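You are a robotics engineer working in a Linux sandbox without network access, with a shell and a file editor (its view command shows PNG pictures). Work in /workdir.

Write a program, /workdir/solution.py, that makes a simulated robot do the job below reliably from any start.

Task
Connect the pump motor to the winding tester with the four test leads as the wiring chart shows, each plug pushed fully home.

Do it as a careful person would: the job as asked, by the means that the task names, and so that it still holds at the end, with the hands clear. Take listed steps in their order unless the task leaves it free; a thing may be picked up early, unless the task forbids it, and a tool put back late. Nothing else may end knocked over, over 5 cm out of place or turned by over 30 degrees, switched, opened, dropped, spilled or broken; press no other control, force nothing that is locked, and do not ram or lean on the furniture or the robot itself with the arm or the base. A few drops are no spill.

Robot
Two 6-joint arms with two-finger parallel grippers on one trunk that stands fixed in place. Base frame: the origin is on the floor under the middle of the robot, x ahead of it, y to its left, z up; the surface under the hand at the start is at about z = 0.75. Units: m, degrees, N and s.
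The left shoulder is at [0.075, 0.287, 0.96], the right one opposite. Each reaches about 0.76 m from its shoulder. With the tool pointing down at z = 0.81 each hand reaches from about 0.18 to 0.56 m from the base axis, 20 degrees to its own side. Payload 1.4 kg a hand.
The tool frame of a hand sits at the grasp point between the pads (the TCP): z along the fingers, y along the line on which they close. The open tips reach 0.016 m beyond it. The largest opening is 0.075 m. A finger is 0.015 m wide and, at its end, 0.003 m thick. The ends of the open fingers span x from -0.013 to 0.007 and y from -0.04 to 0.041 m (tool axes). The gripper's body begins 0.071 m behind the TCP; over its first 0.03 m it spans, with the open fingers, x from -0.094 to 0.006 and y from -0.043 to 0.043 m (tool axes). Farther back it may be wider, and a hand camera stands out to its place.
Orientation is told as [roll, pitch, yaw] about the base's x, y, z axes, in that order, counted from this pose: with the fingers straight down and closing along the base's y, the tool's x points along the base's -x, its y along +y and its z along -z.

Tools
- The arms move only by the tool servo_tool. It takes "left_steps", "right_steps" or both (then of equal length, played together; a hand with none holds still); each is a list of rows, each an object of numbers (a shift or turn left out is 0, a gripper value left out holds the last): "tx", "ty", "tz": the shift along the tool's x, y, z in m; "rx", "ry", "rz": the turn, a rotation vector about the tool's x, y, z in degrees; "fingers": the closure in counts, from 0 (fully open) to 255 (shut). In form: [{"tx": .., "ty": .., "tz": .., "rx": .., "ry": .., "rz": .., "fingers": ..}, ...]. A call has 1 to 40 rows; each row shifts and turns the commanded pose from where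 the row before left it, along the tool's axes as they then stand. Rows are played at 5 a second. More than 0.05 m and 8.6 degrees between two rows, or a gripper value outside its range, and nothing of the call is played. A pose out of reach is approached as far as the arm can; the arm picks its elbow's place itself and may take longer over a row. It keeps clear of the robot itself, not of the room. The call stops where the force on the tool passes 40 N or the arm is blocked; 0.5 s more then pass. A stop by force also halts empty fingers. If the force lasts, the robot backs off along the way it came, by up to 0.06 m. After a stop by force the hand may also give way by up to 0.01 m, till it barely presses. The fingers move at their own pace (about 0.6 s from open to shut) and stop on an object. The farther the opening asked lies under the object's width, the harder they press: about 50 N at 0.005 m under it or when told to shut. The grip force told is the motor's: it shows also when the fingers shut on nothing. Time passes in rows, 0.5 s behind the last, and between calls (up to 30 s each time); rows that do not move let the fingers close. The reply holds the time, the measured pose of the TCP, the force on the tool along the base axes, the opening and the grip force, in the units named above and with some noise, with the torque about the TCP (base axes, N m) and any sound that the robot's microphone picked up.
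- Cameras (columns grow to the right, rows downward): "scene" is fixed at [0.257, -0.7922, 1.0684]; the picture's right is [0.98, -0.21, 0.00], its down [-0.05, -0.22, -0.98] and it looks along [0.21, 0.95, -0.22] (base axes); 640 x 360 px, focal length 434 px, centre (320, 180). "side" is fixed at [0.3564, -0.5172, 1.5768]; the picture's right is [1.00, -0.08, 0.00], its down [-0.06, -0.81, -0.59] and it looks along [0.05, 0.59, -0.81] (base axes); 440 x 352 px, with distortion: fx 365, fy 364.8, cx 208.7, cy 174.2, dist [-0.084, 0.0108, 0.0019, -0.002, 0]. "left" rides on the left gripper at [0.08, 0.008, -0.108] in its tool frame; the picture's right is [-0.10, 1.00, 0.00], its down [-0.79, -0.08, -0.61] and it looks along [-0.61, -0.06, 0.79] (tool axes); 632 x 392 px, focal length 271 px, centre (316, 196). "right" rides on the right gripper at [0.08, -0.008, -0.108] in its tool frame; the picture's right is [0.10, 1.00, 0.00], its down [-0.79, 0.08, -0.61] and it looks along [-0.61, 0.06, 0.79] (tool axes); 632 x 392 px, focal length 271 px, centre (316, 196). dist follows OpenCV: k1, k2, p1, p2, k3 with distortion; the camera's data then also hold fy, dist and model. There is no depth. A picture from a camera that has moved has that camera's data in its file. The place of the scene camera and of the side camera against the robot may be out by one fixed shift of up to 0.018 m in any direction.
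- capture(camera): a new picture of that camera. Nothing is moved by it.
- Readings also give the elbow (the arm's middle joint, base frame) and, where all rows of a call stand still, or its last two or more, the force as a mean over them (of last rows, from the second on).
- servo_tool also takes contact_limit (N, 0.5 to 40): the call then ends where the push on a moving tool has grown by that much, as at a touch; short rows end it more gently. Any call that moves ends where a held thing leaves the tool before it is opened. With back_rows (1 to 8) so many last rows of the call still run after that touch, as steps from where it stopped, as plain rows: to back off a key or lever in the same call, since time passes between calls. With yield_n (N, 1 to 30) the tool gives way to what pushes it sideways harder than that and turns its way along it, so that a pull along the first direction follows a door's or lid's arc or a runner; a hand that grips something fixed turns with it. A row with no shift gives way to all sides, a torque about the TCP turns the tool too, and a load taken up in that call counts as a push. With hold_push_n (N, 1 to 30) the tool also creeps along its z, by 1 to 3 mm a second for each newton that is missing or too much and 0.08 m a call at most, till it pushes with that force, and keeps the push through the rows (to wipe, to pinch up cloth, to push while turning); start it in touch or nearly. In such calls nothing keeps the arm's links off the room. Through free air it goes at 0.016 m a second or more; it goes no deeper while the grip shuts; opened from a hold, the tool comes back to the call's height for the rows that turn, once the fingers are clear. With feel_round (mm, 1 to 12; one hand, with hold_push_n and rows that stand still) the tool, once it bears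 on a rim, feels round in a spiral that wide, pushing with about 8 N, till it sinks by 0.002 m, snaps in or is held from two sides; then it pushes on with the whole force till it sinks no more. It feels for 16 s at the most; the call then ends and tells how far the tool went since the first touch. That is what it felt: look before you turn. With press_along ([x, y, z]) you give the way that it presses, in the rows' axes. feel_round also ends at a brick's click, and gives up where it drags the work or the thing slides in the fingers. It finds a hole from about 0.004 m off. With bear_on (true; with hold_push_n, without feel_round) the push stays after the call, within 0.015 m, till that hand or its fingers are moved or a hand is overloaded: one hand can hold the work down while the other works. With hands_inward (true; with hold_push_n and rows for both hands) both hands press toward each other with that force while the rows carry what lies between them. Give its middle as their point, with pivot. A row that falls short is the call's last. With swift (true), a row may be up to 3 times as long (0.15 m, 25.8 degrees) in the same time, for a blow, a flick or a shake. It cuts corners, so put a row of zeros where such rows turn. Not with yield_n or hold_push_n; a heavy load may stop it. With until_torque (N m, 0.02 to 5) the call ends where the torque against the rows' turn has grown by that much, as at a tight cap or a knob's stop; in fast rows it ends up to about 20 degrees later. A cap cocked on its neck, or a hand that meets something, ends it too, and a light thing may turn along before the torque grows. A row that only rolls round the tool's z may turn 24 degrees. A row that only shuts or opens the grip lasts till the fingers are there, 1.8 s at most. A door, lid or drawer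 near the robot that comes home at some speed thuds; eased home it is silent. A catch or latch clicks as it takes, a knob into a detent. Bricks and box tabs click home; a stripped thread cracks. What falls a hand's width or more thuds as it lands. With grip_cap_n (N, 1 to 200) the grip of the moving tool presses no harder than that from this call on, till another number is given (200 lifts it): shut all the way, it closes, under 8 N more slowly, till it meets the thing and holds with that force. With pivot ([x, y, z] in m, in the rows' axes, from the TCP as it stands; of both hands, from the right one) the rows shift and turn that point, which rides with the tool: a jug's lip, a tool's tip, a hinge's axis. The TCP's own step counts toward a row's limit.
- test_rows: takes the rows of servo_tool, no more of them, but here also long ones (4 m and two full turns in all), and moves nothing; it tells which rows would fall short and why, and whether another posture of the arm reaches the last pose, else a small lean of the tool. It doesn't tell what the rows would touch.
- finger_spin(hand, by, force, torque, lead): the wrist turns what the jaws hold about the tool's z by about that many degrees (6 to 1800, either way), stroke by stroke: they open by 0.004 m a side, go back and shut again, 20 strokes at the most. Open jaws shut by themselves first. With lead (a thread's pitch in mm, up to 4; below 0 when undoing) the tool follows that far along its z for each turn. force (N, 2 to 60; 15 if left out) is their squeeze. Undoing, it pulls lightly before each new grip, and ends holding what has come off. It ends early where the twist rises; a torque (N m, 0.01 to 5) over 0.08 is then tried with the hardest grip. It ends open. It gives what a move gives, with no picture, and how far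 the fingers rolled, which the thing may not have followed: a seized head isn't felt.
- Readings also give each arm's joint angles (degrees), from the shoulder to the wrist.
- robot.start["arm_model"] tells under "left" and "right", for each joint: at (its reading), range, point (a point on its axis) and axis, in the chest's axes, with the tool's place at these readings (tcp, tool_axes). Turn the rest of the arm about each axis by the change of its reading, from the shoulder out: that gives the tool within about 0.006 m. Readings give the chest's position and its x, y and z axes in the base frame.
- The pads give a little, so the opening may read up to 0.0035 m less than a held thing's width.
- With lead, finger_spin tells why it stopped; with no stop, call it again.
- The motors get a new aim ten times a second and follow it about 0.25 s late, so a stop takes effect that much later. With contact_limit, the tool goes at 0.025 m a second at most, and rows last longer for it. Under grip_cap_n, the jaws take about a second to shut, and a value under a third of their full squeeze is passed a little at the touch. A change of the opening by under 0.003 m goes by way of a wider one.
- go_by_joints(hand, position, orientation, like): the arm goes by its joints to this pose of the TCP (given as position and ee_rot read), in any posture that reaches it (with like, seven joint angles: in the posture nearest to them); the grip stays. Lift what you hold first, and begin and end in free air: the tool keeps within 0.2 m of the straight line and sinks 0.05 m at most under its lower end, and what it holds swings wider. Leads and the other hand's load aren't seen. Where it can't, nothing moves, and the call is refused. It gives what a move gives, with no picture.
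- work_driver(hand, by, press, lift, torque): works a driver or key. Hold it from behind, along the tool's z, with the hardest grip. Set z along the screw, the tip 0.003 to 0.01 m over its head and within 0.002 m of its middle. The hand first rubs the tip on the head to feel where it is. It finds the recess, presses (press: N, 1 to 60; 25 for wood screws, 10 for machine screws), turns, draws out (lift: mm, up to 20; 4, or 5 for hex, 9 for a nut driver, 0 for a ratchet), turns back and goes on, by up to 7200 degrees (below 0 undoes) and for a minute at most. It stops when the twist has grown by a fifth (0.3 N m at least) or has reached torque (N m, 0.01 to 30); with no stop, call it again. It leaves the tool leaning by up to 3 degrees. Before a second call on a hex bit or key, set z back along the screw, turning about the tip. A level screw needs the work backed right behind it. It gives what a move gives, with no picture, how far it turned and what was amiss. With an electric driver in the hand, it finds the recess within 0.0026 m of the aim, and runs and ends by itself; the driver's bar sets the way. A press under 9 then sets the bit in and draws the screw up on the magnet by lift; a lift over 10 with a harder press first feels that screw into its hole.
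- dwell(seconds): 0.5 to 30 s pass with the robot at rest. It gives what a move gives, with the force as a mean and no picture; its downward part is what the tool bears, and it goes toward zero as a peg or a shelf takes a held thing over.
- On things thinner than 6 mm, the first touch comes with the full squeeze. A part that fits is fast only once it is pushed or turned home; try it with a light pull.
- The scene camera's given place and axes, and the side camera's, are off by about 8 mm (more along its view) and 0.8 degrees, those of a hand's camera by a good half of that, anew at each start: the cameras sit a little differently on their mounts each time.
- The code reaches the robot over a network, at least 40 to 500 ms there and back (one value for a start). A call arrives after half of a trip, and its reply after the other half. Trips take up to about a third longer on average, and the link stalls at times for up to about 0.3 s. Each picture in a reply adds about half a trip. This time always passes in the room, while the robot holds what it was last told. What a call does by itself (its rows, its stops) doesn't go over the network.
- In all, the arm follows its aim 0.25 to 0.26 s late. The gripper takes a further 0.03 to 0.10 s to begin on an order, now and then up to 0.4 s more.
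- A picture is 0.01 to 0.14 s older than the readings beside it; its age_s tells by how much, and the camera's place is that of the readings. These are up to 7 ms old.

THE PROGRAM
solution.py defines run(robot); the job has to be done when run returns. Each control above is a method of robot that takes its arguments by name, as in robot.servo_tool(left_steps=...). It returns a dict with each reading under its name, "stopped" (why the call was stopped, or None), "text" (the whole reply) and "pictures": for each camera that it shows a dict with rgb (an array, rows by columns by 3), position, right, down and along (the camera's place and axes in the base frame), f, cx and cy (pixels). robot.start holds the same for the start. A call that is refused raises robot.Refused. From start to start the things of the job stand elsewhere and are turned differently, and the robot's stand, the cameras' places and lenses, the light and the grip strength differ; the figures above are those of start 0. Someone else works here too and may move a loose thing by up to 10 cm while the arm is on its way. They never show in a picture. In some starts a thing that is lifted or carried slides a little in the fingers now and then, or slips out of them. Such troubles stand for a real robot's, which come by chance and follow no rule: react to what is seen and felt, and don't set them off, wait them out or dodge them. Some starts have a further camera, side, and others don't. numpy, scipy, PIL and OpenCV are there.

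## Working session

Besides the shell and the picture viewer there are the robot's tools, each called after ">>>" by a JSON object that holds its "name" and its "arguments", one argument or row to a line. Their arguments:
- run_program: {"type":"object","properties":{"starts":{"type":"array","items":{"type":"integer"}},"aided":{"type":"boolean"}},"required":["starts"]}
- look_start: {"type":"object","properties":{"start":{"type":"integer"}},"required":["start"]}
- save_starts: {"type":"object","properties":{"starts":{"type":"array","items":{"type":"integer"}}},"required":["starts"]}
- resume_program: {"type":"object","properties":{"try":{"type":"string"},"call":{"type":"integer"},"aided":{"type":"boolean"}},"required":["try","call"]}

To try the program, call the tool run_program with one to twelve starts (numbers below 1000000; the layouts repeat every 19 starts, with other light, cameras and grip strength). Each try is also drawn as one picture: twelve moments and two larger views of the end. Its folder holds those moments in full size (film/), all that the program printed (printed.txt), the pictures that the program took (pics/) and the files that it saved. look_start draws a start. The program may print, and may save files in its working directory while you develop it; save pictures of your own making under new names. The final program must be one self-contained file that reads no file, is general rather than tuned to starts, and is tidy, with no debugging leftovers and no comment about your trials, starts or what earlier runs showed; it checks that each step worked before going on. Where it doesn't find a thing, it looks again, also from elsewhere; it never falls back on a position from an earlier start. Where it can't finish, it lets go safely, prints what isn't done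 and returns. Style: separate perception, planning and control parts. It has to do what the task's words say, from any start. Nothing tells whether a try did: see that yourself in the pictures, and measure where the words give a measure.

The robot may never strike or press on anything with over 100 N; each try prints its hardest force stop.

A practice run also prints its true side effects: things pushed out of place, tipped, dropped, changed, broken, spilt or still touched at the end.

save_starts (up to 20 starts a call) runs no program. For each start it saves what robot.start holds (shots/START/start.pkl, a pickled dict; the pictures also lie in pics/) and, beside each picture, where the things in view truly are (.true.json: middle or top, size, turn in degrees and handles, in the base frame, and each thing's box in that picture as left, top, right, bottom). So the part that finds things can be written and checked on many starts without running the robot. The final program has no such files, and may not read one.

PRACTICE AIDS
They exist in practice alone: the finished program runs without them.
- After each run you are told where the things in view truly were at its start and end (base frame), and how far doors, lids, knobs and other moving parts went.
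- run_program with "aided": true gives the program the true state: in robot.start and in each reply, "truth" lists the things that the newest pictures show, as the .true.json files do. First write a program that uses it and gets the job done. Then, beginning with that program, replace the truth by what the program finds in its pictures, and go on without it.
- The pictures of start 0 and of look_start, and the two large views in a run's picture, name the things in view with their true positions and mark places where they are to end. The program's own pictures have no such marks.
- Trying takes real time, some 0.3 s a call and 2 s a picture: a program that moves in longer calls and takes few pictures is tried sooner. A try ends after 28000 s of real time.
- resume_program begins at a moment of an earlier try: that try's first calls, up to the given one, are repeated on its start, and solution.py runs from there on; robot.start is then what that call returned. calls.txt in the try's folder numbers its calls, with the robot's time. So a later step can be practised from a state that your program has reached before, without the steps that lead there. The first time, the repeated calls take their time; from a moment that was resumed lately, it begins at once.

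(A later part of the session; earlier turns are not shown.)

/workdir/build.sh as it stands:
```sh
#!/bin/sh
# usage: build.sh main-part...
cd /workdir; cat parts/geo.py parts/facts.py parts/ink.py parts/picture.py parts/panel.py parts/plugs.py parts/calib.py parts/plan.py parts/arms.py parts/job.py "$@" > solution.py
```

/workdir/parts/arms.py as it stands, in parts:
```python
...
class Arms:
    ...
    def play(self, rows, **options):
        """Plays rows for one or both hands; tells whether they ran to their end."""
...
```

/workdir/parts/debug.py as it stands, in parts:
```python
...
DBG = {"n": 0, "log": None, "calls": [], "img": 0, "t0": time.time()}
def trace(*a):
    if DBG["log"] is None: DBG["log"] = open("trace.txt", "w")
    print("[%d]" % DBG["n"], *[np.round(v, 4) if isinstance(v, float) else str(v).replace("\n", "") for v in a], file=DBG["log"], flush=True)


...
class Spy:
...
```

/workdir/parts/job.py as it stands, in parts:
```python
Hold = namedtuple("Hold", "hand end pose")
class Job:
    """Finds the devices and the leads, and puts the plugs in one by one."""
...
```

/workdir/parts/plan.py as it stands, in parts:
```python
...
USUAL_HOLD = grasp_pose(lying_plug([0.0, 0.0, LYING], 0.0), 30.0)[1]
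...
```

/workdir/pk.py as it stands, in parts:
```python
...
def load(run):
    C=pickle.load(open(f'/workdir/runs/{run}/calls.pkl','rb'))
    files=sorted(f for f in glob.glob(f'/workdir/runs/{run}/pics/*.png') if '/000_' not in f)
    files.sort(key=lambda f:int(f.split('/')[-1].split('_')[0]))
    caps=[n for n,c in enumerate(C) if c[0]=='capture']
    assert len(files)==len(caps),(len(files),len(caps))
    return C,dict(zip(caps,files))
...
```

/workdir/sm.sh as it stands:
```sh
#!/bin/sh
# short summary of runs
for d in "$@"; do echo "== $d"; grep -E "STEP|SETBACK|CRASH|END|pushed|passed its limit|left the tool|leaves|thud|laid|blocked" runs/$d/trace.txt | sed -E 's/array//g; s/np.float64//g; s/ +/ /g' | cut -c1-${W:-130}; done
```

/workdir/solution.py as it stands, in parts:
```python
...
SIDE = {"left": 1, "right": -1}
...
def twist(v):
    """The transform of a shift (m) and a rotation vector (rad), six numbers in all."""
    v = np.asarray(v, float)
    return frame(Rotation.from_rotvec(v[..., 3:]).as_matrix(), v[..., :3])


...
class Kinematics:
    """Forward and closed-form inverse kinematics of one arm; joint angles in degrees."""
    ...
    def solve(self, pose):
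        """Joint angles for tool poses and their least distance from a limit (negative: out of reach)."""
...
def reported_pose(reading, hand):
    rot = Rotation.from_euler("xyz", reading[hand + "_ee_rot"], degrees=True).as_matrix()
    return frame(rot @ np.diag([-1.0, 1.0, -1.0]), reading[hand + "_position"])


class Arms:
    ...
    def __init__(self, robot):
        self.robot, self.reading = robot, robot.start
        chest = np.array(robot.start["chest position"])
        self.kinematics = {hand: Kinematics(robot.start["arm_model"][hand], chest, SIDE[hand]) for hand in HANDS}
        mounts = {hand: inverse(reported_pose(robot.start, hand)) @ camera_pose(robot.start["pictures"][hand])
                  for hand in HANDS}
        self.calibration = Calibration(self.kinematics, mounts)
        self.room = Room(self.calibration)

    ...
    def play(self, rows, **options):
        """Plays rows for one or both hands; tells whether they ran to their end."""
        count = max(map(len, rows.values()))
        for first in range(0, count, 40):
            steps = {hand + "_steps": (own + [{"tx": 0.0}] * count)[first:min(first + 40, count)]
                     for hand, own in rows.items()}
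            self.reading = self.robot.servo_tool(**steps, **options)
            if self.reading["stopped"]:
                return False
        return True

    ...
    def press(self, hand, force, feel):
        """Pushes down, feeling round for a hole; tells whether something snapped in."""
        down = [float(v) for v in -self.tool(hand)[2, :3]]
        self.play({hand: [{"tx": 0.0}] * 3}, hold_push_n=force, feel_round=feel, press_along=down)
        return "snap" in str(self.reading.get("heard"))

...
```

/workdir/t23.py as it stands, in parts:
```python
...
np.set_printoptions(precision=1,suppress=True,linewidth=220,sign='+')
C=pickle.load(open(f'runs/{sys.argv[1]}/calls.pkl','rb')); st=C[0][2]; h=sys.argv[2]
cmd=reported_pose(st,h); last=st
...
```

```bash
cd /workdir && cat > t25.py <<'EOF'
import pickle,numpy as np,sys
from solution import *
np.set_printoptions(precision=2,suppress=True,linewidth=250,sign='+',floatmode='fixed')
C=pickle.load(open(f'runs/{sys.argv[1]}/calls.pkl','rb')); st=C[0][2]; h=sys.argv[2]
K=Kinematics(st['arm_model'][h],np.array(st['chest position']),SIDE[h])
cmd=reported_pose(st,h); last=st
for n,(name,k,r) in enumerate(C):
    if name!='servo_tool': continue
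    m0=reported_pose(last,h); m1=reported_pose(r,h); q0=K.solve(m0)[0]; q1=K.solve(m1)[0]; c0=K.solve(cmd)[0]
    if h+'_steps' in k:
        for row in k[h+'_steps']: cmd=cmd@twist(np.array([row.get(a,0) for a in('tx','ty','tz','rx','ry','rz')])*np.r_[1,1,1,[np.pi/180]*3])
    c1=K.solve(cmd)[0]
    if int(sys.argv[3])<=n<=int(sys.argv[4]): print(n,len(k.get(h+'_steps',[])),'dcmd',c1-c0,'dmeas',q1-q0,'m-c',q1-c1,'mm',((m1-cmd)[:3,3]*1000).round(1),'STOP' if r['stopped'] else '','PUSH' if 'hold_push_n' in k else '')
    if h+'_steps' in k and r['stopped'] and 'now the measured' in r['stopped']: cmd=m1
    last=r
EOF
python3 t25.py 009_start0 right 1 27; python3 t25.py 009_start0 left 1 60 | head -40
```

```text
1 6 dcmd [-19.64 +16.24 -21.58  -3.28  +3.34 -19.74] dmeas [-19.76 +15.35 -20.44  -3.78  +3.15 -19.86] m-c [-0.12 -0.89 +1.14 -0.50 -0.19 -0.12] mm [-1.90 -1.20 +1.00]  
4 7 dcmd [ +3.92  +9.43  -0.11  -2.16  -3.90 -50.94] dmeas [ +4.05  +9.91  -0.69  -1.82  -3.60 -50.64] m-c [+0.01 -0.42 +0.55 -0.16 +0.10 +0.18] mm [-1.20 -0.70 +0.70]  
7 14 dcmd [-10.17 -16.05 +22.69  -6.91  +0.02 +99.74] dmeas [ -9.93 -15.70 +22.19  -6.51  +0.11 +99.76] m-c [+0.24 -0.07 +0.04 +0.24 +0.19 +0.20] mm [-1.50 +0.70 +0.10]  
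10 9 dcmd [ +7.36  -9.35 +20.78 -45.09 +13.62 -51.43] dmeas [ +7.16  -9.35 +20.92 -45.16 +13.32 -51.53] m-c [+0.04 -0.07 +0.18 +0.18 -0.10 +0.10] mm [-1.60 +0.10 -0.90]  
13 3 dcmd [ +1.74  -5.91 +24.68 -38.52  +7.32  -4.69] dmeas [ +1.83  -5.77 +24.06 -38.06  +7.64  -4.69] m-c [+0.13 +0.07 -0.45 +0.64 +0.21 +0.11] mm [+0.20 +0.60 +0.70]  
16 8 dcmd [ +5.20  +3.75 -34.70 +80.51 -18.53 +15.09] dmeas [ +5.29  +3.25 -33.76 +79.79 -18.59 +15.13] m-c [+0.23 -0.43 +0.49 -0.08 +0.15 +0.15] mm [-2.10 -0.20 +0.10]  
19 7 dcmd [-38.23 -10.91  +5.79  +9.05  -1.92 -37.73] dmeas [-38.45 -10.89  +5.55  +9.12  -1.86 -37.78] m-c [+0.01 -0.41 +0.26 -0.00 +0.22 +0.09] mm [-1.30 -0.40 +0.70]  
20 0 dcmd [+0.00 +0.00 +0.00 +0.00 +0.00 +0.00] dmeas [+0.02 -0.00 +0.00 -0.00 +0.00 +0.02] m-c [+0.03 -0.42 +0.26 -0.00 +0.22 +0.11] mm [-1.30 -0.30 +0.70]  
21 8 dcmd [+38.43 +12.04  -7.68  -8.09  +1.79 +38.24] dmeas [+38.50 +12.48  -7.91  -8.07  +1.38 +38.15] m-c [+0.09 +0.03 +0.03 +0.02 -0.19 +0.02] mm [-0.70 +0.80 -0.20]  
24 0 dcmd [+0.00 +0.00 +0.00 +0.00 +0.00 +0.00] dmeas [-0.03 +0.10 -0.12 +0.10 -0.05 -0.03] m-c [+0.06 +0.13 -0.09 +0.12 -0.25 -0.01] mm [-0.60 +0.80 -0.20]  
25 15 dcmd [+38.94 +55.03 -42.58  +6.49 +25.70 -68.71] dmeas [+38.74 +55.00 -42.83  +6.67 +25.62 -68.51] m-c [-0.14 +0.09 -0.34 +0.30 -0.32 +0.18] mm [+0.10 -0.30 +0.20]  
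27 1 dcmd [+0.34 +0.83 +2.29 -3.45 +0.17 -0.75] dmeas [+0.33 +0.39 +3.06 -4.07 +0.33 -0.84] m-c [-0.15 -0.35 +0.44 -0.32 -0.17 +0.10] mm [+0.50 -0.40 +0.50]  
1 6 dcmd [-17.23 +21.61 -28.16  -2.19  +2.91 -17.33] dmeas [-16.81 +21.47 -28.04  -2.00  +2.98 -16.79] m-c [+0.42 -0.14 +0.12 +0.19 +0.07 +0.54] mm [-2.30 -2.40 +0.40]  
4 7 dcmd [ +1.76  +9.25  +0.16  -0.09  -3.76 -51.01] dmeas [ +1.39  +9.63  -0.71  +0.37  -3.52 -51.43] m-c [+0.05 +0.24 -0.76 +0.65 +0.30 +0.12] mm [+0.30 +0.40 +1.80]  
7 14 dcmd [-10.13 -16.04 +23.10  -6.80  -0.46 +99.73] dmeas [-10.03 -16.27 +23.96  -7.50  -0.55 +99.76] m-c [+0.15 -0.00 +0.10 -0.04 +0.22 +0.15] mm [-0.40 -0.30 -0.60]  
10 9 dcmd [ +8.06  -8.44 +19.41 -43.99 +13.54 -50.39] dmeas [ +8.02  -8.23 +19.02 -43.62 +13.39 -50.30] m-c [+0.10 +0.20 -0.29 +0.33 +0.07 +0.24] mm [-0.20 -0.70 -0.20]  
13 3 dcmd [ +1.28  -6.39 +25.21 -38.60  +7.07  -4.92] dmeas [ +1.27  -6.46 +25.10 -38.31  +6.97  -4.83] m-c [+0.09 +0.13 -0.40 +0.63 -0.03 +0.32] mm [-0.10 -1.10 -0.10]  
16 8 dcmd [ +5.15  +4.08 -35.35 +80.79 -17.88 +15.27] dmeas [ +5.15  +3.69 -34.22 +79.47 -17.45 +14.94] m-c [+0.10 -0.25 +0.73 -0.70 +0.39 -0.00] mm [+0.10 +0.70 -2.00]  
19 0 dcmd [+0.00 +0.00 +0.00 +0.00 +0.00 +0.00] dmeas [-0.01 -0.03 +0.06 -0.03 -0.00 -0.01] m-c [+0.09 -0.28 +0.79 -0.73 +0.39 -0.01] mm [-0.00 +0.80 -2.10]  
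20 7 dcmd [-38.45 -11.12  +6.16  +9.30  -2.34 -38.27] dmeas [-38.40 -10.79  +5.48  +9.82  -2.41 -38.16] m-c [+0.13 +0.05 +0.10 -0.21 +0.32 +0.10] mm [+0.50 +0.40 -0.70]  
21 8 dcmd [+38.35 +11.83  -7.42  -8.55  +1.89 +38.27] dmeas [+37.88 +11.94  -7.85  -7.93  +1.39 +37.45] m-c [-0.34 +0.16 -0.32 +0.41 -0.18 -0.72] mm [+0.40 +1.80 +0.70]  
24 7 dcmd [-38.12 -12.95  +8.98  +7.39  -1.77 -37.74] dmeas [-37.77 -13.04  +9.12  +6.73  -1.22 -36.85] m-c [+0.01 +0.08 -0.18 -0.26 +0.38 +0.17] mm [+1.70 +1.20 +0.20]  
25 0 dcmd [+0.00 +0.00 +0.00 +0.00 +0.00 +0.00] dmeas [-0.02 -0.04 +0.04 -0.00 -0.00 +0.08] m-c [-0.01 +0.04 -0.14 -0.26 +0.38 +0.24] mm [+1.50 +1.20 +0.20]  
27 0 dcmd [+0.00 +0.00 +0.00 +0.00 +0.00 +0.00] dmeas [+0.00 +0.00 +0.00 +0.00 +0.00 +0.00] m-c [-0.01 +0.04 -0.14 -0.26 +0.38 +0.24] mm [+1.50 +1.20 +0.20]  
28 0 dcmd [+0.00 +0.00 +0.00 +0.00 +0.00 +0.00] dmeas [-0.06 +0.03 -0.01 -0.02 +0.00 -0.06] m-c [-0.07 +0.07 -0.15 -0.28 +0.38 +0.18] mm [+1.60 +1.50 +0.10] STOP 
29 0 dcmd [+0.00 +0.00 +0.00 +0.00 +0.00 +0.00] dmeas [-0.02 +0.00 -0.00 +0.00 +0.00 -0.02] m-c [-0.09 +0.07 -0.15 -0.28 +0.38 +0.16] mm [+1.60 +1.60 +0.10] STOP 
30 0 dcmd [+0.00 +0.00 +0.00 +0.00 +0.00 +0.00] dmeas [-0.00 -0.02 +0.02 -0.00 +0.00 -0.00] m-c [-0.10 +0.05 -0.13 -0.28 +0.38 +0.16] mm [+1.50 +1.60 +0.10]  
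31 0 dcmd [+0.00 +0.00 +0.00 +0.00 +0.00 +0.00] dmeas [+0.00 +0.00 -0.02 +0.02 +0.00 +0.00] m-c [-0.10 +0.05 -0.16 -0.26 +0.38 +0.16] mm [+1.50 +1.60 +0.20]  
32 0 dcmd [+0.00 +0.00 +0.00 +0.00 +0.00 +0.00] dmeas [-0.02 +0.00 -0.00 +0.00 +0.00 -0.02] m-c [-0.12 +0.05 -0.16 -0.26 +0.38 +0.14] mm [+1.50 +1.70 +0.20]  
34 0 dcmd [+0.00 +0.00 +0.00 +0.00 +0.00 +0.00] dmeas [+0.00 +0.02 -0.02 +0.00 -0.00 +0.00] m-c [-0.11 +0.08 -0.18 -0.26 +0.38 +0.14] mm [+1.60 +1.70 +0.20]  
35 10 dcmd [ -8.57 +55.43 -29.69 -29.31 -63.36 +17.33] dmeas [ -8.87 +55.62 -30.72 -27.87 -63.26 +16.42] m-c [-0.41 +0.26 -1.22 +1.18 +0.48 -0.77] mm [+1.40 +4.60 +1.20]  
37 0 dcmd [+0.00 +0.00 +0.00 +0.00 +0.00 +0.00] dmeas [-0.01 -0.03 +0.04 -0.10 +0.01 -0.02] m-c [-0.41 +0.23 -1.17 +1.08 +0.49 -0.79] mm [+1.50 +4.70 +1.20]  
39 0 dcmd [+0.00 +0.00 +0.00 +0.00 +0.00 +0.00] dmeas [+0.00 +0.00 +0.00 +0.00 +0.00 +0.00] m-c [-0.41 +0.23 -1.17 +1.08 +0.49 -0.79] mm [+1.50 +4.70 +1.20]  
40 0 dcmd [+0.00 +0.00 +0.00 +0.00 +0.00 +0.00] dmeas [+0.00 +0.00 +0.00 +0.00 +0.00 +0.00] m-c [-0.41 +0.23 -1.17 +1.08 +0.49 -0.79] mm [+1.50 +4.70 +1.20]  
42 0 dcmd [+0.00 +0.00 +0.00 +0.00 +0.00 +0.00] dmeas [-0.01 +0.06 -0.06 +0.02 -0.00 -0.02] m-c [-0.42 +0.28 -1.23 +1.10 +0.49 -0.81] mm [+1.60 +4.80 +1.00]  PUSH
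43 0 dcmd [+0.00 +0.00 +0.00 +0.00 +0.00 +0.00] dmeas [+0.00 +0.01 +0.01 -0.02 +0.00 +0.00] m-c [-0.42 +0.29 -1.22 +1.08 +0.49 -0.81] mm [+1.60 +4.80 +0.90]  PUSH
44 0 dcmd [+0.00 +0.00 +0.00 +0.00 +0.00 +0.00] dmeas [-0.02 -0.11 +0.21 -0.26 +0.00 +0.18] m-c [-0.44 +0.19 -1.01 +0.82 +0.49 -0.63] mm [+1.60 +4.90 +0.90]  
46 0 dcmd [+0.00 +0.00 +0.00 +0.00 +0.00 +0.00] dmeas [+0.02 +0.11 -0.21 +0.26 -0.00 -0.18] m-c [-0.42 +0.29 -1.22 +1.08 +0.49 -0.81] mm [+1.60 +4.80 +0.90]  
47 0 dcmd [+0.00 +0.00 +0.00 +0.00 +0.00 +0.00] dmeas [-0.02 -0.11 +0.21 -0.26 +0.00 +0.18] m-c [-0.44 +0.19 -1.01 +0.82 +0.49 -0.63] mm [+1.60 +4.90 +0.90]  
48 0 dcmd [+0.00 +0.00 +0.00 +0.00 +0.00 +0.00] dmeas [+0.02 +0.11 -0.21 +0.26 -0.00 -0.18] m-c [-0.42 +0.29 -1.22 +1.08 +0.49 -0.81] mm [+1.60 +4.80 +0.90]  
50 0 dcmd [+0.00 +0.00 +0.00 +0.00 +0.00 +0.00] dmeas [-0.02 -0.11 +0.21 -0.26 +0.00 +0.18] m-c [-0.44 +0.19 -1.01 +0.82 +0.49 -0.63] mm [+1.60 +4.90 +0.90]  
51 0 dcmd [+0.00 +0.00 +0.00 +0.00 +0.00 +0.00] dmeas [+0.01 -0.01 +0.03 -0.04 +0.00 +0.03] m-c [-0.43 +0.17 -0.99 +0.78 +0.49 -0.60] mm [+1.60 +4.80 +0.90]  
52 0 dcmd [+0.00 +0.00 +0.00 +0.00 +0.00 +0.00] dmeas [+0.00 +0.00 +0.00 +0.00 +0.00 +0.00] m-c [-0.43 +0.17 -0.99 +0.78 +0.49 -0.60] mm [+1.60 +4.80 +0.90]  
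54 0 dcmd [+0.00 +0.00 +0.00 +0.00 +0.00 +0.00] dmeas [-0.01 +0.01 -0.03 +0.04 -0.00 -0.03] m-c [-0.44 +0.19 -1.01 +0.82 +0.49 -0.63] mm [+1.60 +4.90 +0.90]  
55 0 dcmd [+0.00 +0.00 +0.00 +0.00 +0.00 +0.00] dmeas [+0.00 +0.00 +0.00 +0.00 +0.00 +0.00] m-c [-0.44 +0.19 -1.01 +0.82 +0.49 -0.63] mm [+1.60 +4.90 +0.90]  
57 0 dcmd [+0.00 +0.00 +0.00 +0.00 +0.00 +0.00] dmeas [-0.00 +0.07 -0.11 +0.15 -0.01 -0.00] m-c [-0.44 +0.25 -1.13 +0.97 +0.48 -0.63] mm [+1.60 +4.90 +0.90]  PUSH
58 0 dcmd [+0.00 +0.00 +0.00 +0.00 +0.00 +0.00] dmeas [-0.01 +0.04 -0.07 +0.05 -0.00 -0.02] m-c [-0.45 +0.29 -1.20 +1.02 +0.48 -0.65] mm [+1.70 +5.00 +0.90]  PUSH
59 0 dcmd [+0.00 +0.00 +0.00 +0.00 +0.00 +0.00] dmeas [+0.01 -0.00 +0.03 -0.05 +0.00 +0.03] m-c [-0.44 +0.29 -1.16 +0.96 +0.48 -0.62] mm [+1.70 +4.90 +0.80]  
```

```bash
cd /workdir && cat > parts/harness.py <<'EOF'


def resumed(robot, run, hand=None, end=None):
    C = pickle.load(open(f'/workdir/runs/{run}/calls.pkl', 'rb'))
    class R: start = C[0][2]
    J = Job(R)
    J.arms.robot = Spy(robot); J.arms.reading = robot.start
    line = [l for l in open(f'/workdir/runs/{run}/trace.txt') if 'survey' in l][0]
    d = eval('[' + line.split('survey ')[1].split("} [")[0].rstrip().rstrip('}').replace('} {', '},{').replace('array', 'np.array') + '}]')
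    J.calibration.places, J.calibration.arms = d
    if hand:
        J.hold = Hold(hand, end, USUAL_HOLD)
    return J


def base_rows(arms, hand, shifts):
    rot = reported_pose(arms.reading, hand)[:3, :3]
    return [dict(zip(("tx", "ty", "tz"), map(float, rot.T @ np.array(s, float) / 1000))) for s in shifts]


def run(robot):
    try:
        experiment(robot)
    except Exception:
        trace("CRASH", traceback.format_exc()); print("CRASH", traceback.format_exc())
    finally:
        pickle.dump(DBG["calls"], open("calls.pkl", "wb"))
EOF
cat > x1.py <<'EOF'


def experiment(robot):
    J = resumed(robot, '009_start0', 'right', ('red', 'motor')); A = J.arms; h = 'right'
    np.set_printoptions(precision=1, sign='+', floatmode='fixed')
    A.play({h: base_rows(A, h, [[0, 0, 8]])})
    p0 = reported_pose(A.reading, h); cmd = np.zeros(3)
    def go(shifts, tag=''):
        nonlocal cmd
        a = reported_pose(A.reading, h); t = A.reading['clock']
        A.play({h: base_rows(A, h, shifts)}); b = reported_pose(A.reading, h); cmd = cmd + np.sum(shifts, 0)
        print(tag, len(shifts), 'd', np.sum(shifts, 0) * 1.0, 'got', (b - a)[:3, 3] * 1000, 'm-c', (b - p0)[:3, 3] * 1000 - cmd,
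              'rot', np.degrees(Rotation.from_matrix(b[:3, :3] @ p0[:3, :3].T).as_rotvec()), 'F', A.reading[h + '_wrist_force'], round(A.reading['clock'] - t, 1))
    o = [0, 0, 0]
    go([o], 'z'); go([o] * 5, 'z')
    for ax in (Y, X):
        for s in (1, 1, 1, 1, -1, -1, -1, -1, 2, -2, 4, -4):
            go([ax * s], 'one')
        go([o], 'z')
        for s in (2, -2, 4, -4):
            go([ax * s / 4] * 4, 'slow')
        for s in (2, -2, 4, -4):
            go([ax * s] + [o] * 3, 'wait')
    for s in (-2, -2, -2, 6, -6, 6):
        go([Z * s], 'one')
    for s in (-6, 6, -6, 6):
        go([Z * s / 4] * 4, 'slow')
EOF
./build.sh parts/debug.py parts/harness.py x1.py
```

```text
(no output)
```

>>> {"name": "resume_program", "arguments": {
  "try": "009_start0",
  "call": 37,
  "aided": true
}}

```text
start 0: the program ran to its end; ended at 129 s after 55 calls; force stops 0; side effects: wt red lead a is still touched; picture: runs/010_start0/film.png
truly, at the start (base frame, m): red test lead middle [0.283, 0.211, 0.749]; red test plug middle [0.314, 0.049, 0.757], turned -162.0 degrees; red test plug middle [0.355, 0.062, 0.756], turned -162.0 degrees; blue test lead middle [0.351, -0.291, 0.753]; blue test plug middle [0.309, -0.131, 0.756], turned 7.0 degrees; blue test plug middle [0.353, -0.126, 0.756], turned 7.0 degrees; yellow test lead middle [0.437, 0.253, 0.753]; yellow test plug middle [0.417, 0.088, 0.756], turned -179.0 degrees; yellow test plug middle [0.461, 0.089, 0.756], turned -179.0 degrees; green test lead middle [0.402, -0.188, 0.753]; green test plug middle [0.404, -0.021, 0.756], turned -30.0 degrees; green test plug middle [0.442, -0.043, 0.756], turned -30.0 degrees
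truly, at the end (base frame, m): red test lead middle [0.484, 0.22, 0.799]; red test plug middle [0.554, 0.18, 0.837], turned 113.0 degrees; red test plug middle [0.35, 0.064, 0.756], turned 141.0 degrees; blue test lead middle [0.351, -0.291, 0.753]; blue test plug middle [0.309, -0.131, 0.756], turned 7.0 degrees; blue test plug middle [0.353, -0.126, 0.756], turned 7.0 degrees; yellow test lead middle [0.437, 0.253, 0.753]; yellow test plug middle [0.417, 0.088, 0.756], turned -179.0 degrees; yellow test plug middle [0.461, 0.089, 0.756], turned -179.0 degrees; green test lead middle [0.402, -0.188, 0.753]; green test plug middle [0.404, -0.021, 0.756], turned -30.0 degrees; green test plug middle [0.442, -0.043, 0.756], turned -30.0 degrees; wiring chart middle [0.782, 0.078, 0.883], turned -78.0 degrees
2 -0.3] F [-3.7, -5.1, -0.1] 1.0
one 1 d [-2.0 +0.0 +0.0] got [-2.7 -1.2 -3.6] m-c [-0.1 -1.1 +1.4] rot [-0.1 +0.2 -0.2] F [2.8, 3.2, -0.7] 1.0
one 1 d [+4.0 +0.0 +0.0] got [+4.1 +1.2 +4.2] m-c [-0.0 +0.1 +5.6] rot [+0.4 -0.3 -0.3] F [-2.7, -3.1, 0.2] 1.1
one 1 d [-4.0 +0.0 +0.0] got [-3.9 -1.0 -4.1] m-c [+0.1 -0.9 +1.5] rot [-0.1 +0.2 -0.1] F [1.7, 3.9, -0.7] 1.0
z 1 d [+0.0 +0.0 +0.0] got [-0.6 +0.2 +0.3] m-c [-0.5 -0.7 +1.8] rot [-0.1 +0.2 +0.0] F [2.6, 3.0, -0.2] 1.0
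slow 4 d [+2.0 +0.0 +0.0] got [+3.4 +1.2 +3.5] m-c [+0.9 +0.5 +5.3] rot [+0.3 -0.2 -0.2] F [-2.7, -3.1, 1.1] 1.6
slow 4 d [-2.0 +0.0 +0.0] got [-2.8 -1.0 -4.2] m-c [+0.1 -0.5 +1.1] rot [-0.1 +0.2 -0.1] F [2.7, 2.2, -0.3] 1.6
slow 4 d [+4.0 +0.0 +0.0] got [+5.0 +0.6 +3.6] m-c [+1.1 +0.1 +4.7] rot [+0.4 -0.2 -0.3] F [-3.0, -3.7, -0.6] 1.6
slow 4 d [-4.0 +0.0 +0.0] got [-5.3 +0.1 -3.5] m-c [-0.2 +0.2 +1.2] rot [-0.2 +0.2 -0.1] F [0.6, 1.5, -0.4] 1.6
wait 4 d [+2.0 +0.0 +0.0] got [+1.6 +0.2 +3.0] m-c [-0.6 +0.4 +4.2] rot [+0.1 -0.1 -0.0] F [-0.7, -1.7, -0.1] 1.6
wait 4 d [-2.0 +0.0 +0.0] got [-1.3 -0.9 -2.4] m-c [+0.1 -0.5 +1.8] rot [-0.1 +0.2 -0.1] F [1.6, 2.4, -2.0] 1.6
wait 4 d [+4.0 +0.0 +0.0] got [+4.6 +1.4 +4.1] m-c [+0.7 +0.9 +5.9] rot [+0.4 -0.3 -0.2] F [-2.1, -3.4, -0.7] 1.6
wait 4 d [-4.0 +0.0 +0.0] got [-4.8 -1.3 -4.3] m-c [-0.1 -0.4 +1.6] rot [-0.2 +0.2 -0.1] F [1.9, 1.2, 0.2] 1.6
one 1 d [+0.0 +0.0 -2.0] got [+0.0 +0.1 -1.1] m-c [-0.1 -0.3 +2.5] rot [-0.1 +0.1 +0.0] F [3.5, 5.4, -1.8] 1.0
one 1 d [+0.0 +0.0 -2.0] got [-0.1 -0.8 -2.1] m-c [-0.2 -1.1 +2.4] rot [-0.1 +0.2 -0.1] F [-0.2, -1.4, -0.2] 1.0
one 1 d [+0.0 +0.0 -2.0] got [+0.4 +0.3 -0.5] m-c [+0.2 -0.8 +3.9] rot [-0.0 +0.1 -0.0] F [-1.9, -2.7, 0.9] 1.0
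one 1 d [+0.0 +0.0 +6.0] got [+0.2 +0.3 +3.9] m-c [+0.4 -0.5 +1.8] rot [-0.0 +0.0 -0.1] F [-0.4, 0.1, -1.5] 1.0
one 1 d [+0.0 +0.0 -6.0] got [-0.5 +0.1 -3.7] m-c [-0.1 -0.4 +4.1] rot [+0.0 +0.0 -0.0] F [2.4, 2.2, 0.2] 1.0
one 1 d [+0.0 +0.0 +6.0] got [+0.5 +0.7 +5.5] m-c [+0.4 +0.3 +3.6] rot [+0.2 -0.1 +0.1] F [2.7, 4.1, -0.2] 1.0
slow 4 d [+0.0 +0.0 -6.0] got [-1.1 -0.6 -6.7] m-c [-0.7 -0.3 +2.9] rot [-0.1 +0.2 +0.0] F [-0.7, -0.9, -0.7] 1.6
slow 4 d [+0.0 +0.0 +6.0] got [+1.5 +1.4 +6.3] m-c [+0.8 +1.1 +3.2] rot [+0.2 -0.2 -0.0] F [-0.4, -1.0, -0.4] 1.6
slow 4 d [+0.0 +0.0 -6.0] got [-0.5 -0.4 -4.8] m-c [+0.3 +0.7 +4.4] rot [+0.0 +0.0 -0.0] F [-1.5, -2.8, 1.1] 1.6
slow 4 d [+0.0 +0.0 +6.0] got [-0.1 +0.2 +4.2] m-c [+0.2 +0.9 +2.6] rot [+0.1 -0.1 +0.1] F [3.9, 5.6, -0.4] 1.7
```

```bash
cd /workdir; cat runs/010_start0/printed.txt | head -40
```

```text
z 1 d [+0.0 +0.0 +0.0] got [+0.0 +0.0 -0.1] m-c [+0.0 +0.0 -0.1] rot [+0.0 +0.0 +0.0] F [0.1, 0.5, -0.7] 1.0
z 5 d [+0.0 +0.0 +0.0] got [+0.1 +0.0 +0.2] m-c [+0.1 +0.0 +0.1] rot [+0.0 +0.0 +0.0] F [1.1, -0.3, -1.2] 1.8
one 1 d [+0.0 +1.0 +0.0] got [+0.8 +1.6 +3.8] m-c [+0.9 +0.6 +3.9] rot [+0.3 -0.2 +0.0] F [-2.5, -4.0, -0.1] 0.9
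one 1 d [+0.0 +1.0 +0.0] got [-0.2 +0.6 -0.1] m-c [+0.7 +0.2 +3.8] rot [+0.2 -0.1 +0.0] F [-2.2, -2.8, 0.4] 1.1
one 1 d [+0.0 +1.0 +0.0] got [-0.2 +1.5 -0.3] m-c [+0.5 +0.7 +3.5] rot [+0.2 -0.2 +0.1] F [-2.4, -2.7, -0.8] 0.9
one 1 d [+0.0 +1.0 +0.0] got [+1.0 +0.8 +0.3] m-c [+1.5 +0.5 +3.8] rot [+0.2 -0.1 +0.0] F [-2.2, -2.8, -0.1] 1.0
one 1 d [+0.0 -1.0 +0.0] got [-0.3 +0.4 -0.1] m-c [+1.2 +1.9 +3.7] rot [+0.2 -0.1 +0.0] F [-2.0, -2.6, -0.5] 1.0
one 1 d [+0.0 -1.0 +0.0] got [-0.8 -2.4 -3.1] m-c [+0.4 +0.5 +0.6] rot [-0.1 +0.1 -0.1] F [2.1, 3.1, -0.9] 1.0
one 1 d [+0.0 -1.0 +0.0] got [+0.0 -1.7 +0.6] m-c [+0.4 -0.2 +1.2] rot [-0.1 +0.2 -0.1] F [4.7, 5.7, -1.7] 1.0
one 1 d [+0.0 -1.0 +0.0] got [-0.7 -0.9 +0.2] m-c [-0.3 -0.1 +1.4] rot [-0.1 +0.2 -0.1] F [2.7, 3.7, -0.3] 1.0
one 1 d [+0.0 +2.0 +0.0] got [+0.7 +2.4 +3.6] m-c [+0.4 +0.3 +5.0] rot [+0.2 -0.1 -0.1] F [-2.5, -2.6, 0.1] 1.0
one 1 d [+0.0 -2.0 +0.0] got [-0.3 -2.7 -3.2] m-c [+0.1 -0.4 +1.8] rot [-0.1 +0.1 -0.1] F [3.0, 3.0, -0.7] 1.0
one 1 d [+0.0 +4.0 +0.0] got [+0.6 +4.4 +3.1] m-c [+0.7 +0.0 +4.9] rot [+0.2 -0.1 +0.0] F [-4.0, -4.8, -0.2] 1.0
one 1 d [+0.0 -4.0 +0.0] got [-0.6 -4.3 -2.0] m-c [+0.1 -0.3 +2.9] rot [-0.1 +0.1 -0.2] F [5.0, 4.8, -0.4] 1.0
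z 1 d [+0.0 +0.0 +0.0] got [+0.0 -0.2 -0.9] m-c [+0.1 -0.5 +2.0] rot [-0.2 +0.2 -0.2] F [1.3, 3.2, -0.5] 1.0
slow 4 d [+0.0 +2.0 +0.0] got [+0.6 +2.0 +2.6] m-c [+0.7 -0.5 +4.6] rot [+0.2 -0.2 -0.1] F [-1.8, -1.6, 0.2] 1.6
slow 4 d [+0.0 -2.0 +0.0] got [+0.2 -1.6 -3.2] m-c [+0.9 -0.1 +1.4] rot [-0.0 +0.0 -0.2] F [1.6, 1.8, 0.0] 1.7
slow 4 d [+0.0 +4.0 +0.0] got [+0.2 +4.9 +2.9] m-c [+1.1 +0.8 +4.3] rot [+0.2 -0.1 -0.1] F [-3.0, -2.8, 0.2] 1.5
slow 4 d [+0.0 -4.0 +0.0] got [-1.3 -5.0 -3.4] m-c [-0.2 -0.2 +0.9] rot [-0.1 +0.2 -0.1] F [1.8, 3.2, -1.1] 1.6
wait 4 d [+0.0 +2.0 +0.0] got [+0.8 +2.3 +4.3] m-c [+0.6 +0.1 +5.2] rot [+0.3 -0.2 -0.1] F [-1.9, -2.8, -0.5] 1.6
wait 4 d [+0.0 -2.0 +0.0] got [-0.2 -2.9 -3.9] m-c [+0.4 -0.8 +1.3] rot [-0.1 +0.2 -0.2] F [2.8, 3.0, -0.6] 1.6
wait 4 d [+0.0 +4.0 +0.0] got [-0.2 +4.4 +1.9] m-c [+0.2 -0.4 +3.2] rot [+0.0 +0.0 -0.0] F [1.9, 1.6, -0.1] 1.6
wait 4 d [+0.0 -4.0 +0.0] got [-0.5 -4.6 -2.5] m-c [-0.3 -1.0 +0.7] rot [-0.1 +0.2 -0.2] F [1.9, 1.9, -0.5] 1.6
one 1 d [+1.0 +0.0 +0.0] got [+1.1 +0.7 +1.8] m-c [-0.2 -0.3 +2.5] rot [-0.0 +0.0 -0.2] F [-4.3, -5.0, 0.1] 1.0
one 1 d [+1.0 +0.0 +0.0] got [+1.3 +0.5 +3.2] m-c [+0.1 +0.2 +5.7] rot [+0.4 -0.2 -0.2] F [-2.3, -2.2, -0.2] 1.0
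one 1 d [+1.0 +0.0 +0.0] got [+1.2 +0.2 -0.7] m-c [+0.3 +0.4 +5.0] rot [+0.4 -0.3 -0.3] F [-2.0, -3.3, 0.0] 1.0
one 1 d [+1.0 +0.0 +0.0] got [+1.4 -0.2 -0.1] m-c [+0.7 +0.2 +4.9] rot [+0.4 -0.2 -0.4] F [-3.7, -3.5, 0.5] 1.0
one 1 d [-1.0 +0.0 +0.0] got [+0.1 +0.0 +0.3] m-c [+1.8 +0.2 +5.2] rot [+0.4 -0.3 -0.3] F [-1.9, -2.0, -0.9] 1.0
one 1 d [-1.0 +0.0 +0.0] got [-2.2 -1.8 -4.4] m-c [+0.6 -1.6 +0.8] rot [-0.1 +0.1 -0.3] F [3.2, 3.6, 0.1] 1.0
one 1 d [-1.0 +0.0 +0.0] got [-1.4 +0.9 +0.7] m-c [+0.2 -0.7 +1.5] rot [-0.0 +0.1 -0.2] F [0.5, 0.2, -1.0] 1.0
one 1 d [-1.0 +0.0 +0.0] got [-0.8 -0.1 -0.4] m-c [+0.4 -0.8 +1.1] rot [-0.1 +0.2 -0.1] F [1.8, 2.4, 0.0] 1.0
one 1 d [+2.0 +0.0 +0.0] got [+2.2 +0.9 +3.9] m-c [+0.6 +0.1 +5.0] rot [+0.3 -0.2 -0.3] F [-3.7, -5.1, -0.1] 1.0
one 1 d [-2.0 +0.0 +0.0] got [-2.7 -1.2 -3.6] m-c [-0.1 -1.1 +1.4] rot [-0.1 +0.2 -0.2] F [2.8, 3.2, -0.7] 1.0
one 1 d [+4.0 +0.0 +0.0] got [+4.1 +1.2 +4.2] m-c [-0.0 +0.1 +5.6] rot [+0.4 -0.3 -0.3] F [-2.7, -3.1, 0.2] 1.1
one 1 d [-4.0 +0.0 +0.0] got [-3.9 -1.0 -4.1] m-c [+0.1 -0.9 +1.5] rot [-0.1 +0.2 -0.1] F [1.7, 3.9, -0.7] 1.0
z 1 d [+0.0 +0.0 +0.0] got [-0.6 +0.2 +0.3] m-c [-0.5 -0.7 +1.8] rot [-0.1 +0.2 +0.0] F [2.6, 3.0, -0.2] 1.0
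slow 4 d [+2.0 +0.0 +0.0] got [+3.4 +1.2 +3.5] m-c [+0.9 +0.5 +5.3] rot [+0.3 -0.2 -0.2] F [-2.7, -3.1, 1.1] 1.6
slow 4 d [-2.0 +0.0 +0.0] got [-2.8 -1.0 -4.2] m-c [+0.1 -0.5 +1.1] rot [-0.1 +0.2 -0.1] F [2.7, 2.2, -0.3] 1.6
slow 4 d [+4.0 +0.0 +0.0] got [+5.0 +0.6 +3.6] m-c [+1.1 +0.1 +4.7] rot [+0.4 -0.2 -0.3] F [-3.0, -3.7, -0.6] 1.6
slow 4 d [-4.0 +0.0 +0.0] got [-5.3 +0.1 -3.5] m-c [-0.2 +0.2 +1.2] rot [-0.2 +0.2 -0.1] F [0.6, 1.5, -0.4] 1.6
```

```bash
cd /workdir && python3 - <<'EOF'
import pickle,numpy as np
from solution import *
np.set_printoptions(precision=1,suppress=True,linewidth=250,sign='+',floatmode='fixed')
for run in ('009_start0','009_start1','009_start2','009_start3'):
    C=pickle.load(open(f'runs/{run}/calls.pkl','rb')); last=C[0][2]
    for n,(name,k,r) in enumerate(C):
        if name!='servo_tool': continue
        if 'hold_push_n' in k and (r['stopped'] or r.get('heard')):
            h='left' if 'left_steps' in k else 'right'
            a,b=reported_pose(last,h),reported_pose(r,h)
            print(run[-1],n,h[0],k['hold_push_n'],k['feel_round'],'dt %.1f'%(r['clock']-last['clock']),(b-a)[:3,3]*1000,np.degrees(Rotation.from_matrix(b[:3,:3]@a[:3,:3].T).as_rotvec()),r[h+'_wrist_force'],r.get('heard'),(r['stopped'] or '')[29:70],[l[-28:] for l in r['text'].split('\n') if 'since' in l])
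        last=r
EOF
grep -l hold_push runs/*/calls.txt | head -20; grep -h hold_push runs/00[1-8]*/calls.txt | cut -c1-200 | head -20
```

```text
0 121 l 20 7 dt 5.1 [ -0.7  +0.2 -17.1] [-0.6 -4.1 +1.5] [-4.6, 0.6, 5.0] snap  it sank and bears again, or is held from [' [-0.0022, -0.0006, -0.0135]']
0 151 l 20 4 dt 9.8 [ -2.6  -0.5 -18.8] [+0.1 -4.9 +2.2] [-4.3, 2.1, 3.8] snap  it sank and bears again, or is held from [' [-0.0038, -0.0009, -0.0138]']
0 178 l 20 4 dt 6.4 [ -0.3  +0.4 -22.8] [-0.6 -5.9 +2.0] [-3.9, 0.7, 4.0] snap  it sank and bears again, or is held from [' [-0.0018, -0.0012, -0.0146]']
0 259 r 20 7 dt 9.3 [ +0.1  -1.6 -15.9] [+0.5 -4.6 -2.1] [-3.2, -0.7, 3.3] None : it sank and bears again, or is held fro [' [-0.0012, -0.0008, -0.0088]']
0 290 r 28 1 dt 3.0 [-0.7 -0.5 +0.0] [-0.3 -2.0 -1.0] [-3.2, -0.8, 2.5] snap : it sank and bears again, or is held fro [': [-0.0011, 0.0002, -0.0014]']
0 337 l 20 4 dt 7.1 [ +0.2  -0.6 -22.8] [ -0.9 -11.7  +0.5] [-2.0, -0.3, 1.6] snap  the force on the tool passed its limit a [': [-0.0002, 0.0004, -0.0084]']
0 487 l 20 4 dt 7.5 [ +0.6  +0.6 -21.1] [+0.4 -4.7 +0.9] [-4.7, 0.5, 3.6] snap  it sank and bears again, or is held from ['h: [-0.0032, 0.0007, -0.013]']
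0 525 r 20 5 dt 8.4 [ +0.7  +0.9 -22.6] [-0.3 -8.7 -3.2] [-1.9, -1.1, 1.4] snap : it sank and bears again, or is held fro ['h: [0.0008, 0.0006, -0.0088]']
1 42 r 20 4 dt 10.0 [ -3.4  -0.3 -16.2] [+2.1 -9.4 -5.7] [0.0, -0.9, 2.2] None : it sank and bears again, or is held fro [': [-0.0038, 0.0002, -0.0111]']
1 52 r 20 5 dt 14.8 [ -5.2  -3.6 -14.2] [+5.8 -9.4 -4.8] [-0.6, -0.5, 2.6] None : it sank and bears again, or is held fro [' [-0.0068, -0.0022, -0.0094]']
1 111 l 20 4 dt 4.4 [ -0.2  +1.7 -19.8] [+0.5 -2.5 +2.0] [-3.7, 0.9, 3.4] snap  it sank and bears again, or is held from ['h: [-0.0016, 0.0006, -0.013]']
1 166 r 20 4 dt 10.7 [ -5.5  -3.0 -18.4] [+0.9 -5.9 -2.7] [-8.3, -1.7, 5.3] snap : it sank and bears again, or is held fro [' [-0.0056, -0.0011, -0.0144]']
1 252 r 20 4 dt 19.9 [ -1.6  +0.4 -20.2] [-0.2 -5.2 -5.4] [-4.7, -6.4, 2.5] snap : it sank and bears again, or is held fro [': [-0.0042, 0.0007, -0.0132]']
1 294 r 20 5 dt 9.0 [ +0.6  +1.6 -22.6] [ +2.4 -16.9  -1.9] [-3.2, -0.3, 2.1] snap : it sank and bears again, or is held fro ['h: [0.0011, 0.0005, -0.0173]']
1 322 r 20 4 dt 10.1 [ -0.3  -1.1 -20.0] [-0.5 -3.8 -0.8] [-4.1, -4.0, 2.2] snap : it sank and bears again, or is held fro [': [-0.0029, 0.0003, -0.0129]']
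1 364 l 28 1 dt 2.6 [-0.5 +0.6 -0.5] [-0.9 -3.1 +2.0] [-5.4, 5.3, 3.3] snap  it sank and bears again, or is held from [': [-0.0004, 0.0001, -0.0042]']
2 164 l 20 4 dt 6.8 [ +0.6  -0.1 -15.6] [+0.5 -1.7 +0.5] [-6.0, 4.3, 1.4] None  it sank and bears again, or is held from [' [-0.0017, -0.0003, -0.0079]']
2 283 r 20 5 dt 7.0 [ -1.0  -0.4 -23.2] [-0.3 -7.0 -1.5] [-4.1, -0.1, 2.5] snap : it sank and bears again, or is held fro [': [-0.003, -0.0011, -0.0144]']
2 309 r 20 4 dt 5.9 [ -0.2  -0.1 -20.2] [-1.2 -3.3 -2.6] [-6.0, -4.3, 1.8] snap : it sank and bears again, or is held fro ['h: [-0.0013, 0.0005, -0.006]']
2 336 r 20 4 dt 5.4 [ -1.1  +0.3 -22.6] [-0.7 -4.4 -1.5] [-4.3, -0.2, 3.9] snap : it sank and bears again, or is held fro [' [-0.0023, -0.0002, -0.0132]']
2 363 r 20 4 dt 4.8 [ +2.2  -0.2 -12.8] [-1.6 -4.4 -2.2] [-4.1, -3.7, 1.3] None : it sank and bears again, or is held fro [': [-0.0023, 0.0013, -0.0061]']
2 374 r 20 5 dt 9.5 [ -0.7  -0.5 -14.2] [+0.6 -5.9 -3.7] [-1.4, -0.5, 2.7] None : it sank and bears again, or is held fro [' [-0.0031, -0.0008, -0.0086]']
2 383 r 20 7 dt 5.8 [ +0.0  +0.3 -18.8] [-1.3 -4.6 -2.3] [-3.8, -2.1, 3.2] snap : it sank and bears again, or is held fro [': [-0.0021, 0.0007, -0.0069]']
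2 421 r 20 5 dt 5.3 [ +1.1  -0.3 -20.2] [-1.0 -4.8 -2.4] [-2.8, -2.0, 3.2] snap : it sank and bears again, or is held fro [': [-0.0025, 0.0005, -0.0098]']
2 484 r 20 4 dt 6.0 [ -2.9  +1.4 -18.4] [+0.1 -6.5 -3.1] [0.2, -1.0, 0.5] None : it sank and bears again, or is held fro [': [-0.0035, 0.0004, -0.0101]']
2 494 r 20 5 dt 6.6 [ -0.3  -0.4 -24.3] [+0.5 -7.3 -3.0] [-2.6, -0.7, 2.7] snap : it sank and bears again, or is held fro [': [-0.0022, 0.0006, -0.0145]']
2 524 l 20 4 dt 7.8 [ -1.0  +1.4 -16.0] [-0.6 -3.9 +1.9] [-1.1, -0.3, 3.4] None  it sank and bears again, or is held from [' [-0.0022, -0.0002, -0.0104]']
2 545 l 20 7 dt 5.1 [ -0.3  +0.3 -18.9] [-0.3 -2.1 +2.2] [-0.1, 0.0, 2.7] snap  it sank and bears again, or is held from ['uch: [-0.0002, 0.0, -0.0067]']
2 601 r 20 5 dt 8.6 [ +2.6  +0.3 -20.9] [-0.3 -6.4 -3.2] [-0.6, 0.6, 4.7] snap : the force on the tool passed its limit  ['ch: [0.001, 0.0002, -0.0064]']
3 63 r 20 4 dt 6.2 [ +1.7  +0.3 -18.3] [-1.6 -3.9 -2.4] [-1.9, 0.0, 2.7] snap : it sank and bears again, or is held fro [': [-0.0011, 0.0009, -0.0065]']
3 182 r 20 4 dt 5.5 [ +1.9  +0.0 -22.6] [+0.2 -6.2 -2.2] [-2.6, -1.4, 1.2] snap : it sank and bears again, or is held fro ['ouch: [0.0013, 0.0, -0.0078]']
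3 251 r 20 4 dt 13.6 [ +4.3  +0.5 -11.3] [ +3.4 -23.2  -1.5] [0.4, 0.1, 4.8] None : the force on the tool passed its limit  [' [-0.0062, -0.0014, -0.0037]']
3 261 r 20 5 dt 10.0 [ +2.1  +2.0 -26.1] [ +1.1 -17.3  -2.5] [-0.4, -1.3, 1.2] snap : it sank and bears again, or is held fro [' [-0.0001, -0.0002, -0.0166]']
```

```bash
cd /workdir && W=200 ./sm.sh 009_start3 | head -90
```

```text
== 009_start3
[23] STEP 5.8455 ('red', 'motor') right [ 0.5016 -0.0392 0.7566] (([ 0.4482, -0.0943, 0.7565]), (-59.99999999999999))
[36] SETBACK the grip is not on the plug
[42] STEP 0.0304 ('yellow', 'motor') right [ 0.3248 -0.03 0.7567] False
[63] pushed True [ 0.0009 -0. -0.0181]
[72] STEP 4.9277 ('red', 'motor') left [ 0.5012 -0.0341 0.7566] (([0.3074, 0.0294, 0.7565]), (-140.0))
[78] SETBACK a finger came down on something
[83] STEP 0.2179 ('yellow', 'tester') left [ 0.3625 -0.0069 0.7563] False
[93] SETBACK the plug sits badly in the fingers
[98] laid 0.0121
[105] STEP 4.9722 ('red', 'tester') left [ 0.4998 -0.0344 0.7566] (([ 0.3074, -0.0506, 0.7565]), (-140.0))
[120] laid 0.0113
[127] STEP 3.0204 ('red', 'tester') right [0.329 0.0858 0.7565] False
[133] SETBACK a finger came down on something
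[139] STEP 4.0204 ('red', 'tester') right [0.3284 0.0817 0.7568] False
[145] SETBACK a finger came down on something
[151] STEP 1.7179 ('yellow', 'tester') left [0.3155 0.0237 0.7566] False
[158] SETBACK a finger came down on something
[163] STEP 0.0204 ('blue', 'tester') right [ 0.3318 -0.0928 0.7565] False
[182] pushed True [ 0.0004 -0.0004 -0.0222]
[191] STEP 0.677 ('blue', 'motor') right [ 0.371 -0.0822 0.7566] False
[200] SETBACK the plug sits badly in the fingers
[204] laid 0.0039
[210] STEP 4.6265 ('blue', 'motor') right [ 0.3084 -0.1109 0.7564] False
[219] SETBACK the plug sits badly in the fingers
[224] laid 0.0087
[230] STEP 3.0204 ('green', 'tester') right [ 0.4313 -0.1933 0.7565] False
[251] servo ['right'] 3 {'hold_push_n': 20, 'feel_round': 4} t 418.3 [([0.5553, -0.2097, 0.8249], [0.4, 0.1, 4.8], 0.0136)] stopped in row 3 (right hand): the force on the tool passed its limit at 41 
[251] pushed False [-0.0006 -0.0008 -0.0104]
[261] pushed True [-0.0019 0.0012 -0.0244]
[270] STEP 6.2016 ('green', 'motor') right [ 0.4712 -0.1889 0.7568] False
[273] SETBACK the plug cannot be gripped
[278] STEP 6.7756 ('green', 'motor') right [ 0.4702 -0.1874 0.7567] (([ 0.3717, -0.1857, 0.7565]), (119.99999999999999))
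[285] servo ['right'] 1 t 482.0 [([0.4647, -0.209, 0.7692], [1.0, -0.9, 0.3], 0.0136)] stopped in row 1 (right hand): the force on the tool passed its limit at 40 N (the readings are from ['stops so f
[286] SETBACK the plug has slipped out
[291] STEP 3.0204 ('red', 'motor') right [0.3215 0.0867 0.7567] False
[297] SETBACK a finger came down on something
[303] STEP 4.0204 ('red', 'motor') right [0.3195 0.0874 0.7564] False
[309] SETBACK a finger came down on something
[314] STEP 5.0204 ('red', 'tester') right [0.3205 0.0845 0.7565] False
[320] SETBACK a finger came down on something
[325] STEP 5.6789 ('red', 'tester') left [0.3207 0.0849 0.7565] False
[331] SETBACK a finger came down on something
[337] STEP 5.3988 ('yellow', 'tester') left [0.314 0.0256 0.7565] False
[343] SETBACK a finger came down on something
[349] STEP 6.4214 ('yellow', 'tester') left [0.3068 0.0245 0.7566] False
[356] SETBACK a finger came down on something
[362] STEP 3.1253 ('blue', 'motor') right [ 0.3113 -0.0292 0.7565] False
[371] SETBACK the plug sits badly in the fingers
[375] laid 0.0035
[381] STEP 3.514 ('blue', 'motor') right [ 0.3079 -0.1112 0.7566] (([ 0.3074, -0.0694, 0.7565]), (140.0))
[394] laid 0.0056
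[401] STEP 3.4999 ('blue', 'motor') right [ 0.307 -0.0689 0.7567] (([ 0.3074, -0.0294, 0.7565]), (140.0))
[414] laid 0.0064
[421] STEP 3.6253 ('blue', 'motor') right [ 0.3069 -0.0308 0.7565] False
[430] SETBACK the plug sits badly in the fingers
[433] laid 0.0036
[439] STEP 5.2965 ('green', 'motor') right [ 0.4825 -0.1722 0.7565] False
[446] SETBACK a finger came down on something
[451] STEP 7.9081 ('green', 'motor') right [ 0.482 -0.1726 0.7564] (([ 0.3074, -0.1894, 0.7565]), (140.0))
[463] laid -0.0007
[470] STEP 2.0698 ('green', 'motor') right [ 0.3061 -0.193 0.7564] False
[482] SETBACK the plug sits badly in the fingers
[485] servo ['right'] 2 t 797.3 [([0.4241, -0.0818, 0.7826], [0.2, 1.0, -0.6], 0.0136)] stopped in row 2 (right hand): the force on the tool passed its limit at 40 N (the readings are from ['stops so 
[486] laid 0.0296
[492] STEP 5.0204 ('red', 'motor') right [0.318 0.0831 0.7565] False
[498] SETBACK a finger came down on something
[504] STEP 4.9257 ('red', 'motor') left [0.3133 0.0851 0.7567] False
[510] SETBACK a finger came down on something
[516] STEP 5.6544 ('red', 'tester') left [0.3119 0.0837 0.7565] False
[539] pushed False [ 0.0089 -0.0029 -0.0187]
[540] pushed False [ 0.006 0.0027 -0.0235]
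[551] pushed False [ 0.0081 -0.0007 -0.009 ]
[559] pushed False [ 0.0082 0.0027 -0.0129]
[560] pushed False [ 0.0059 -0.0008 -0.0141]
[562] SETBACK the plug does not go in
[568] laid 0.013
[571] END 1907.0364 82.354
```

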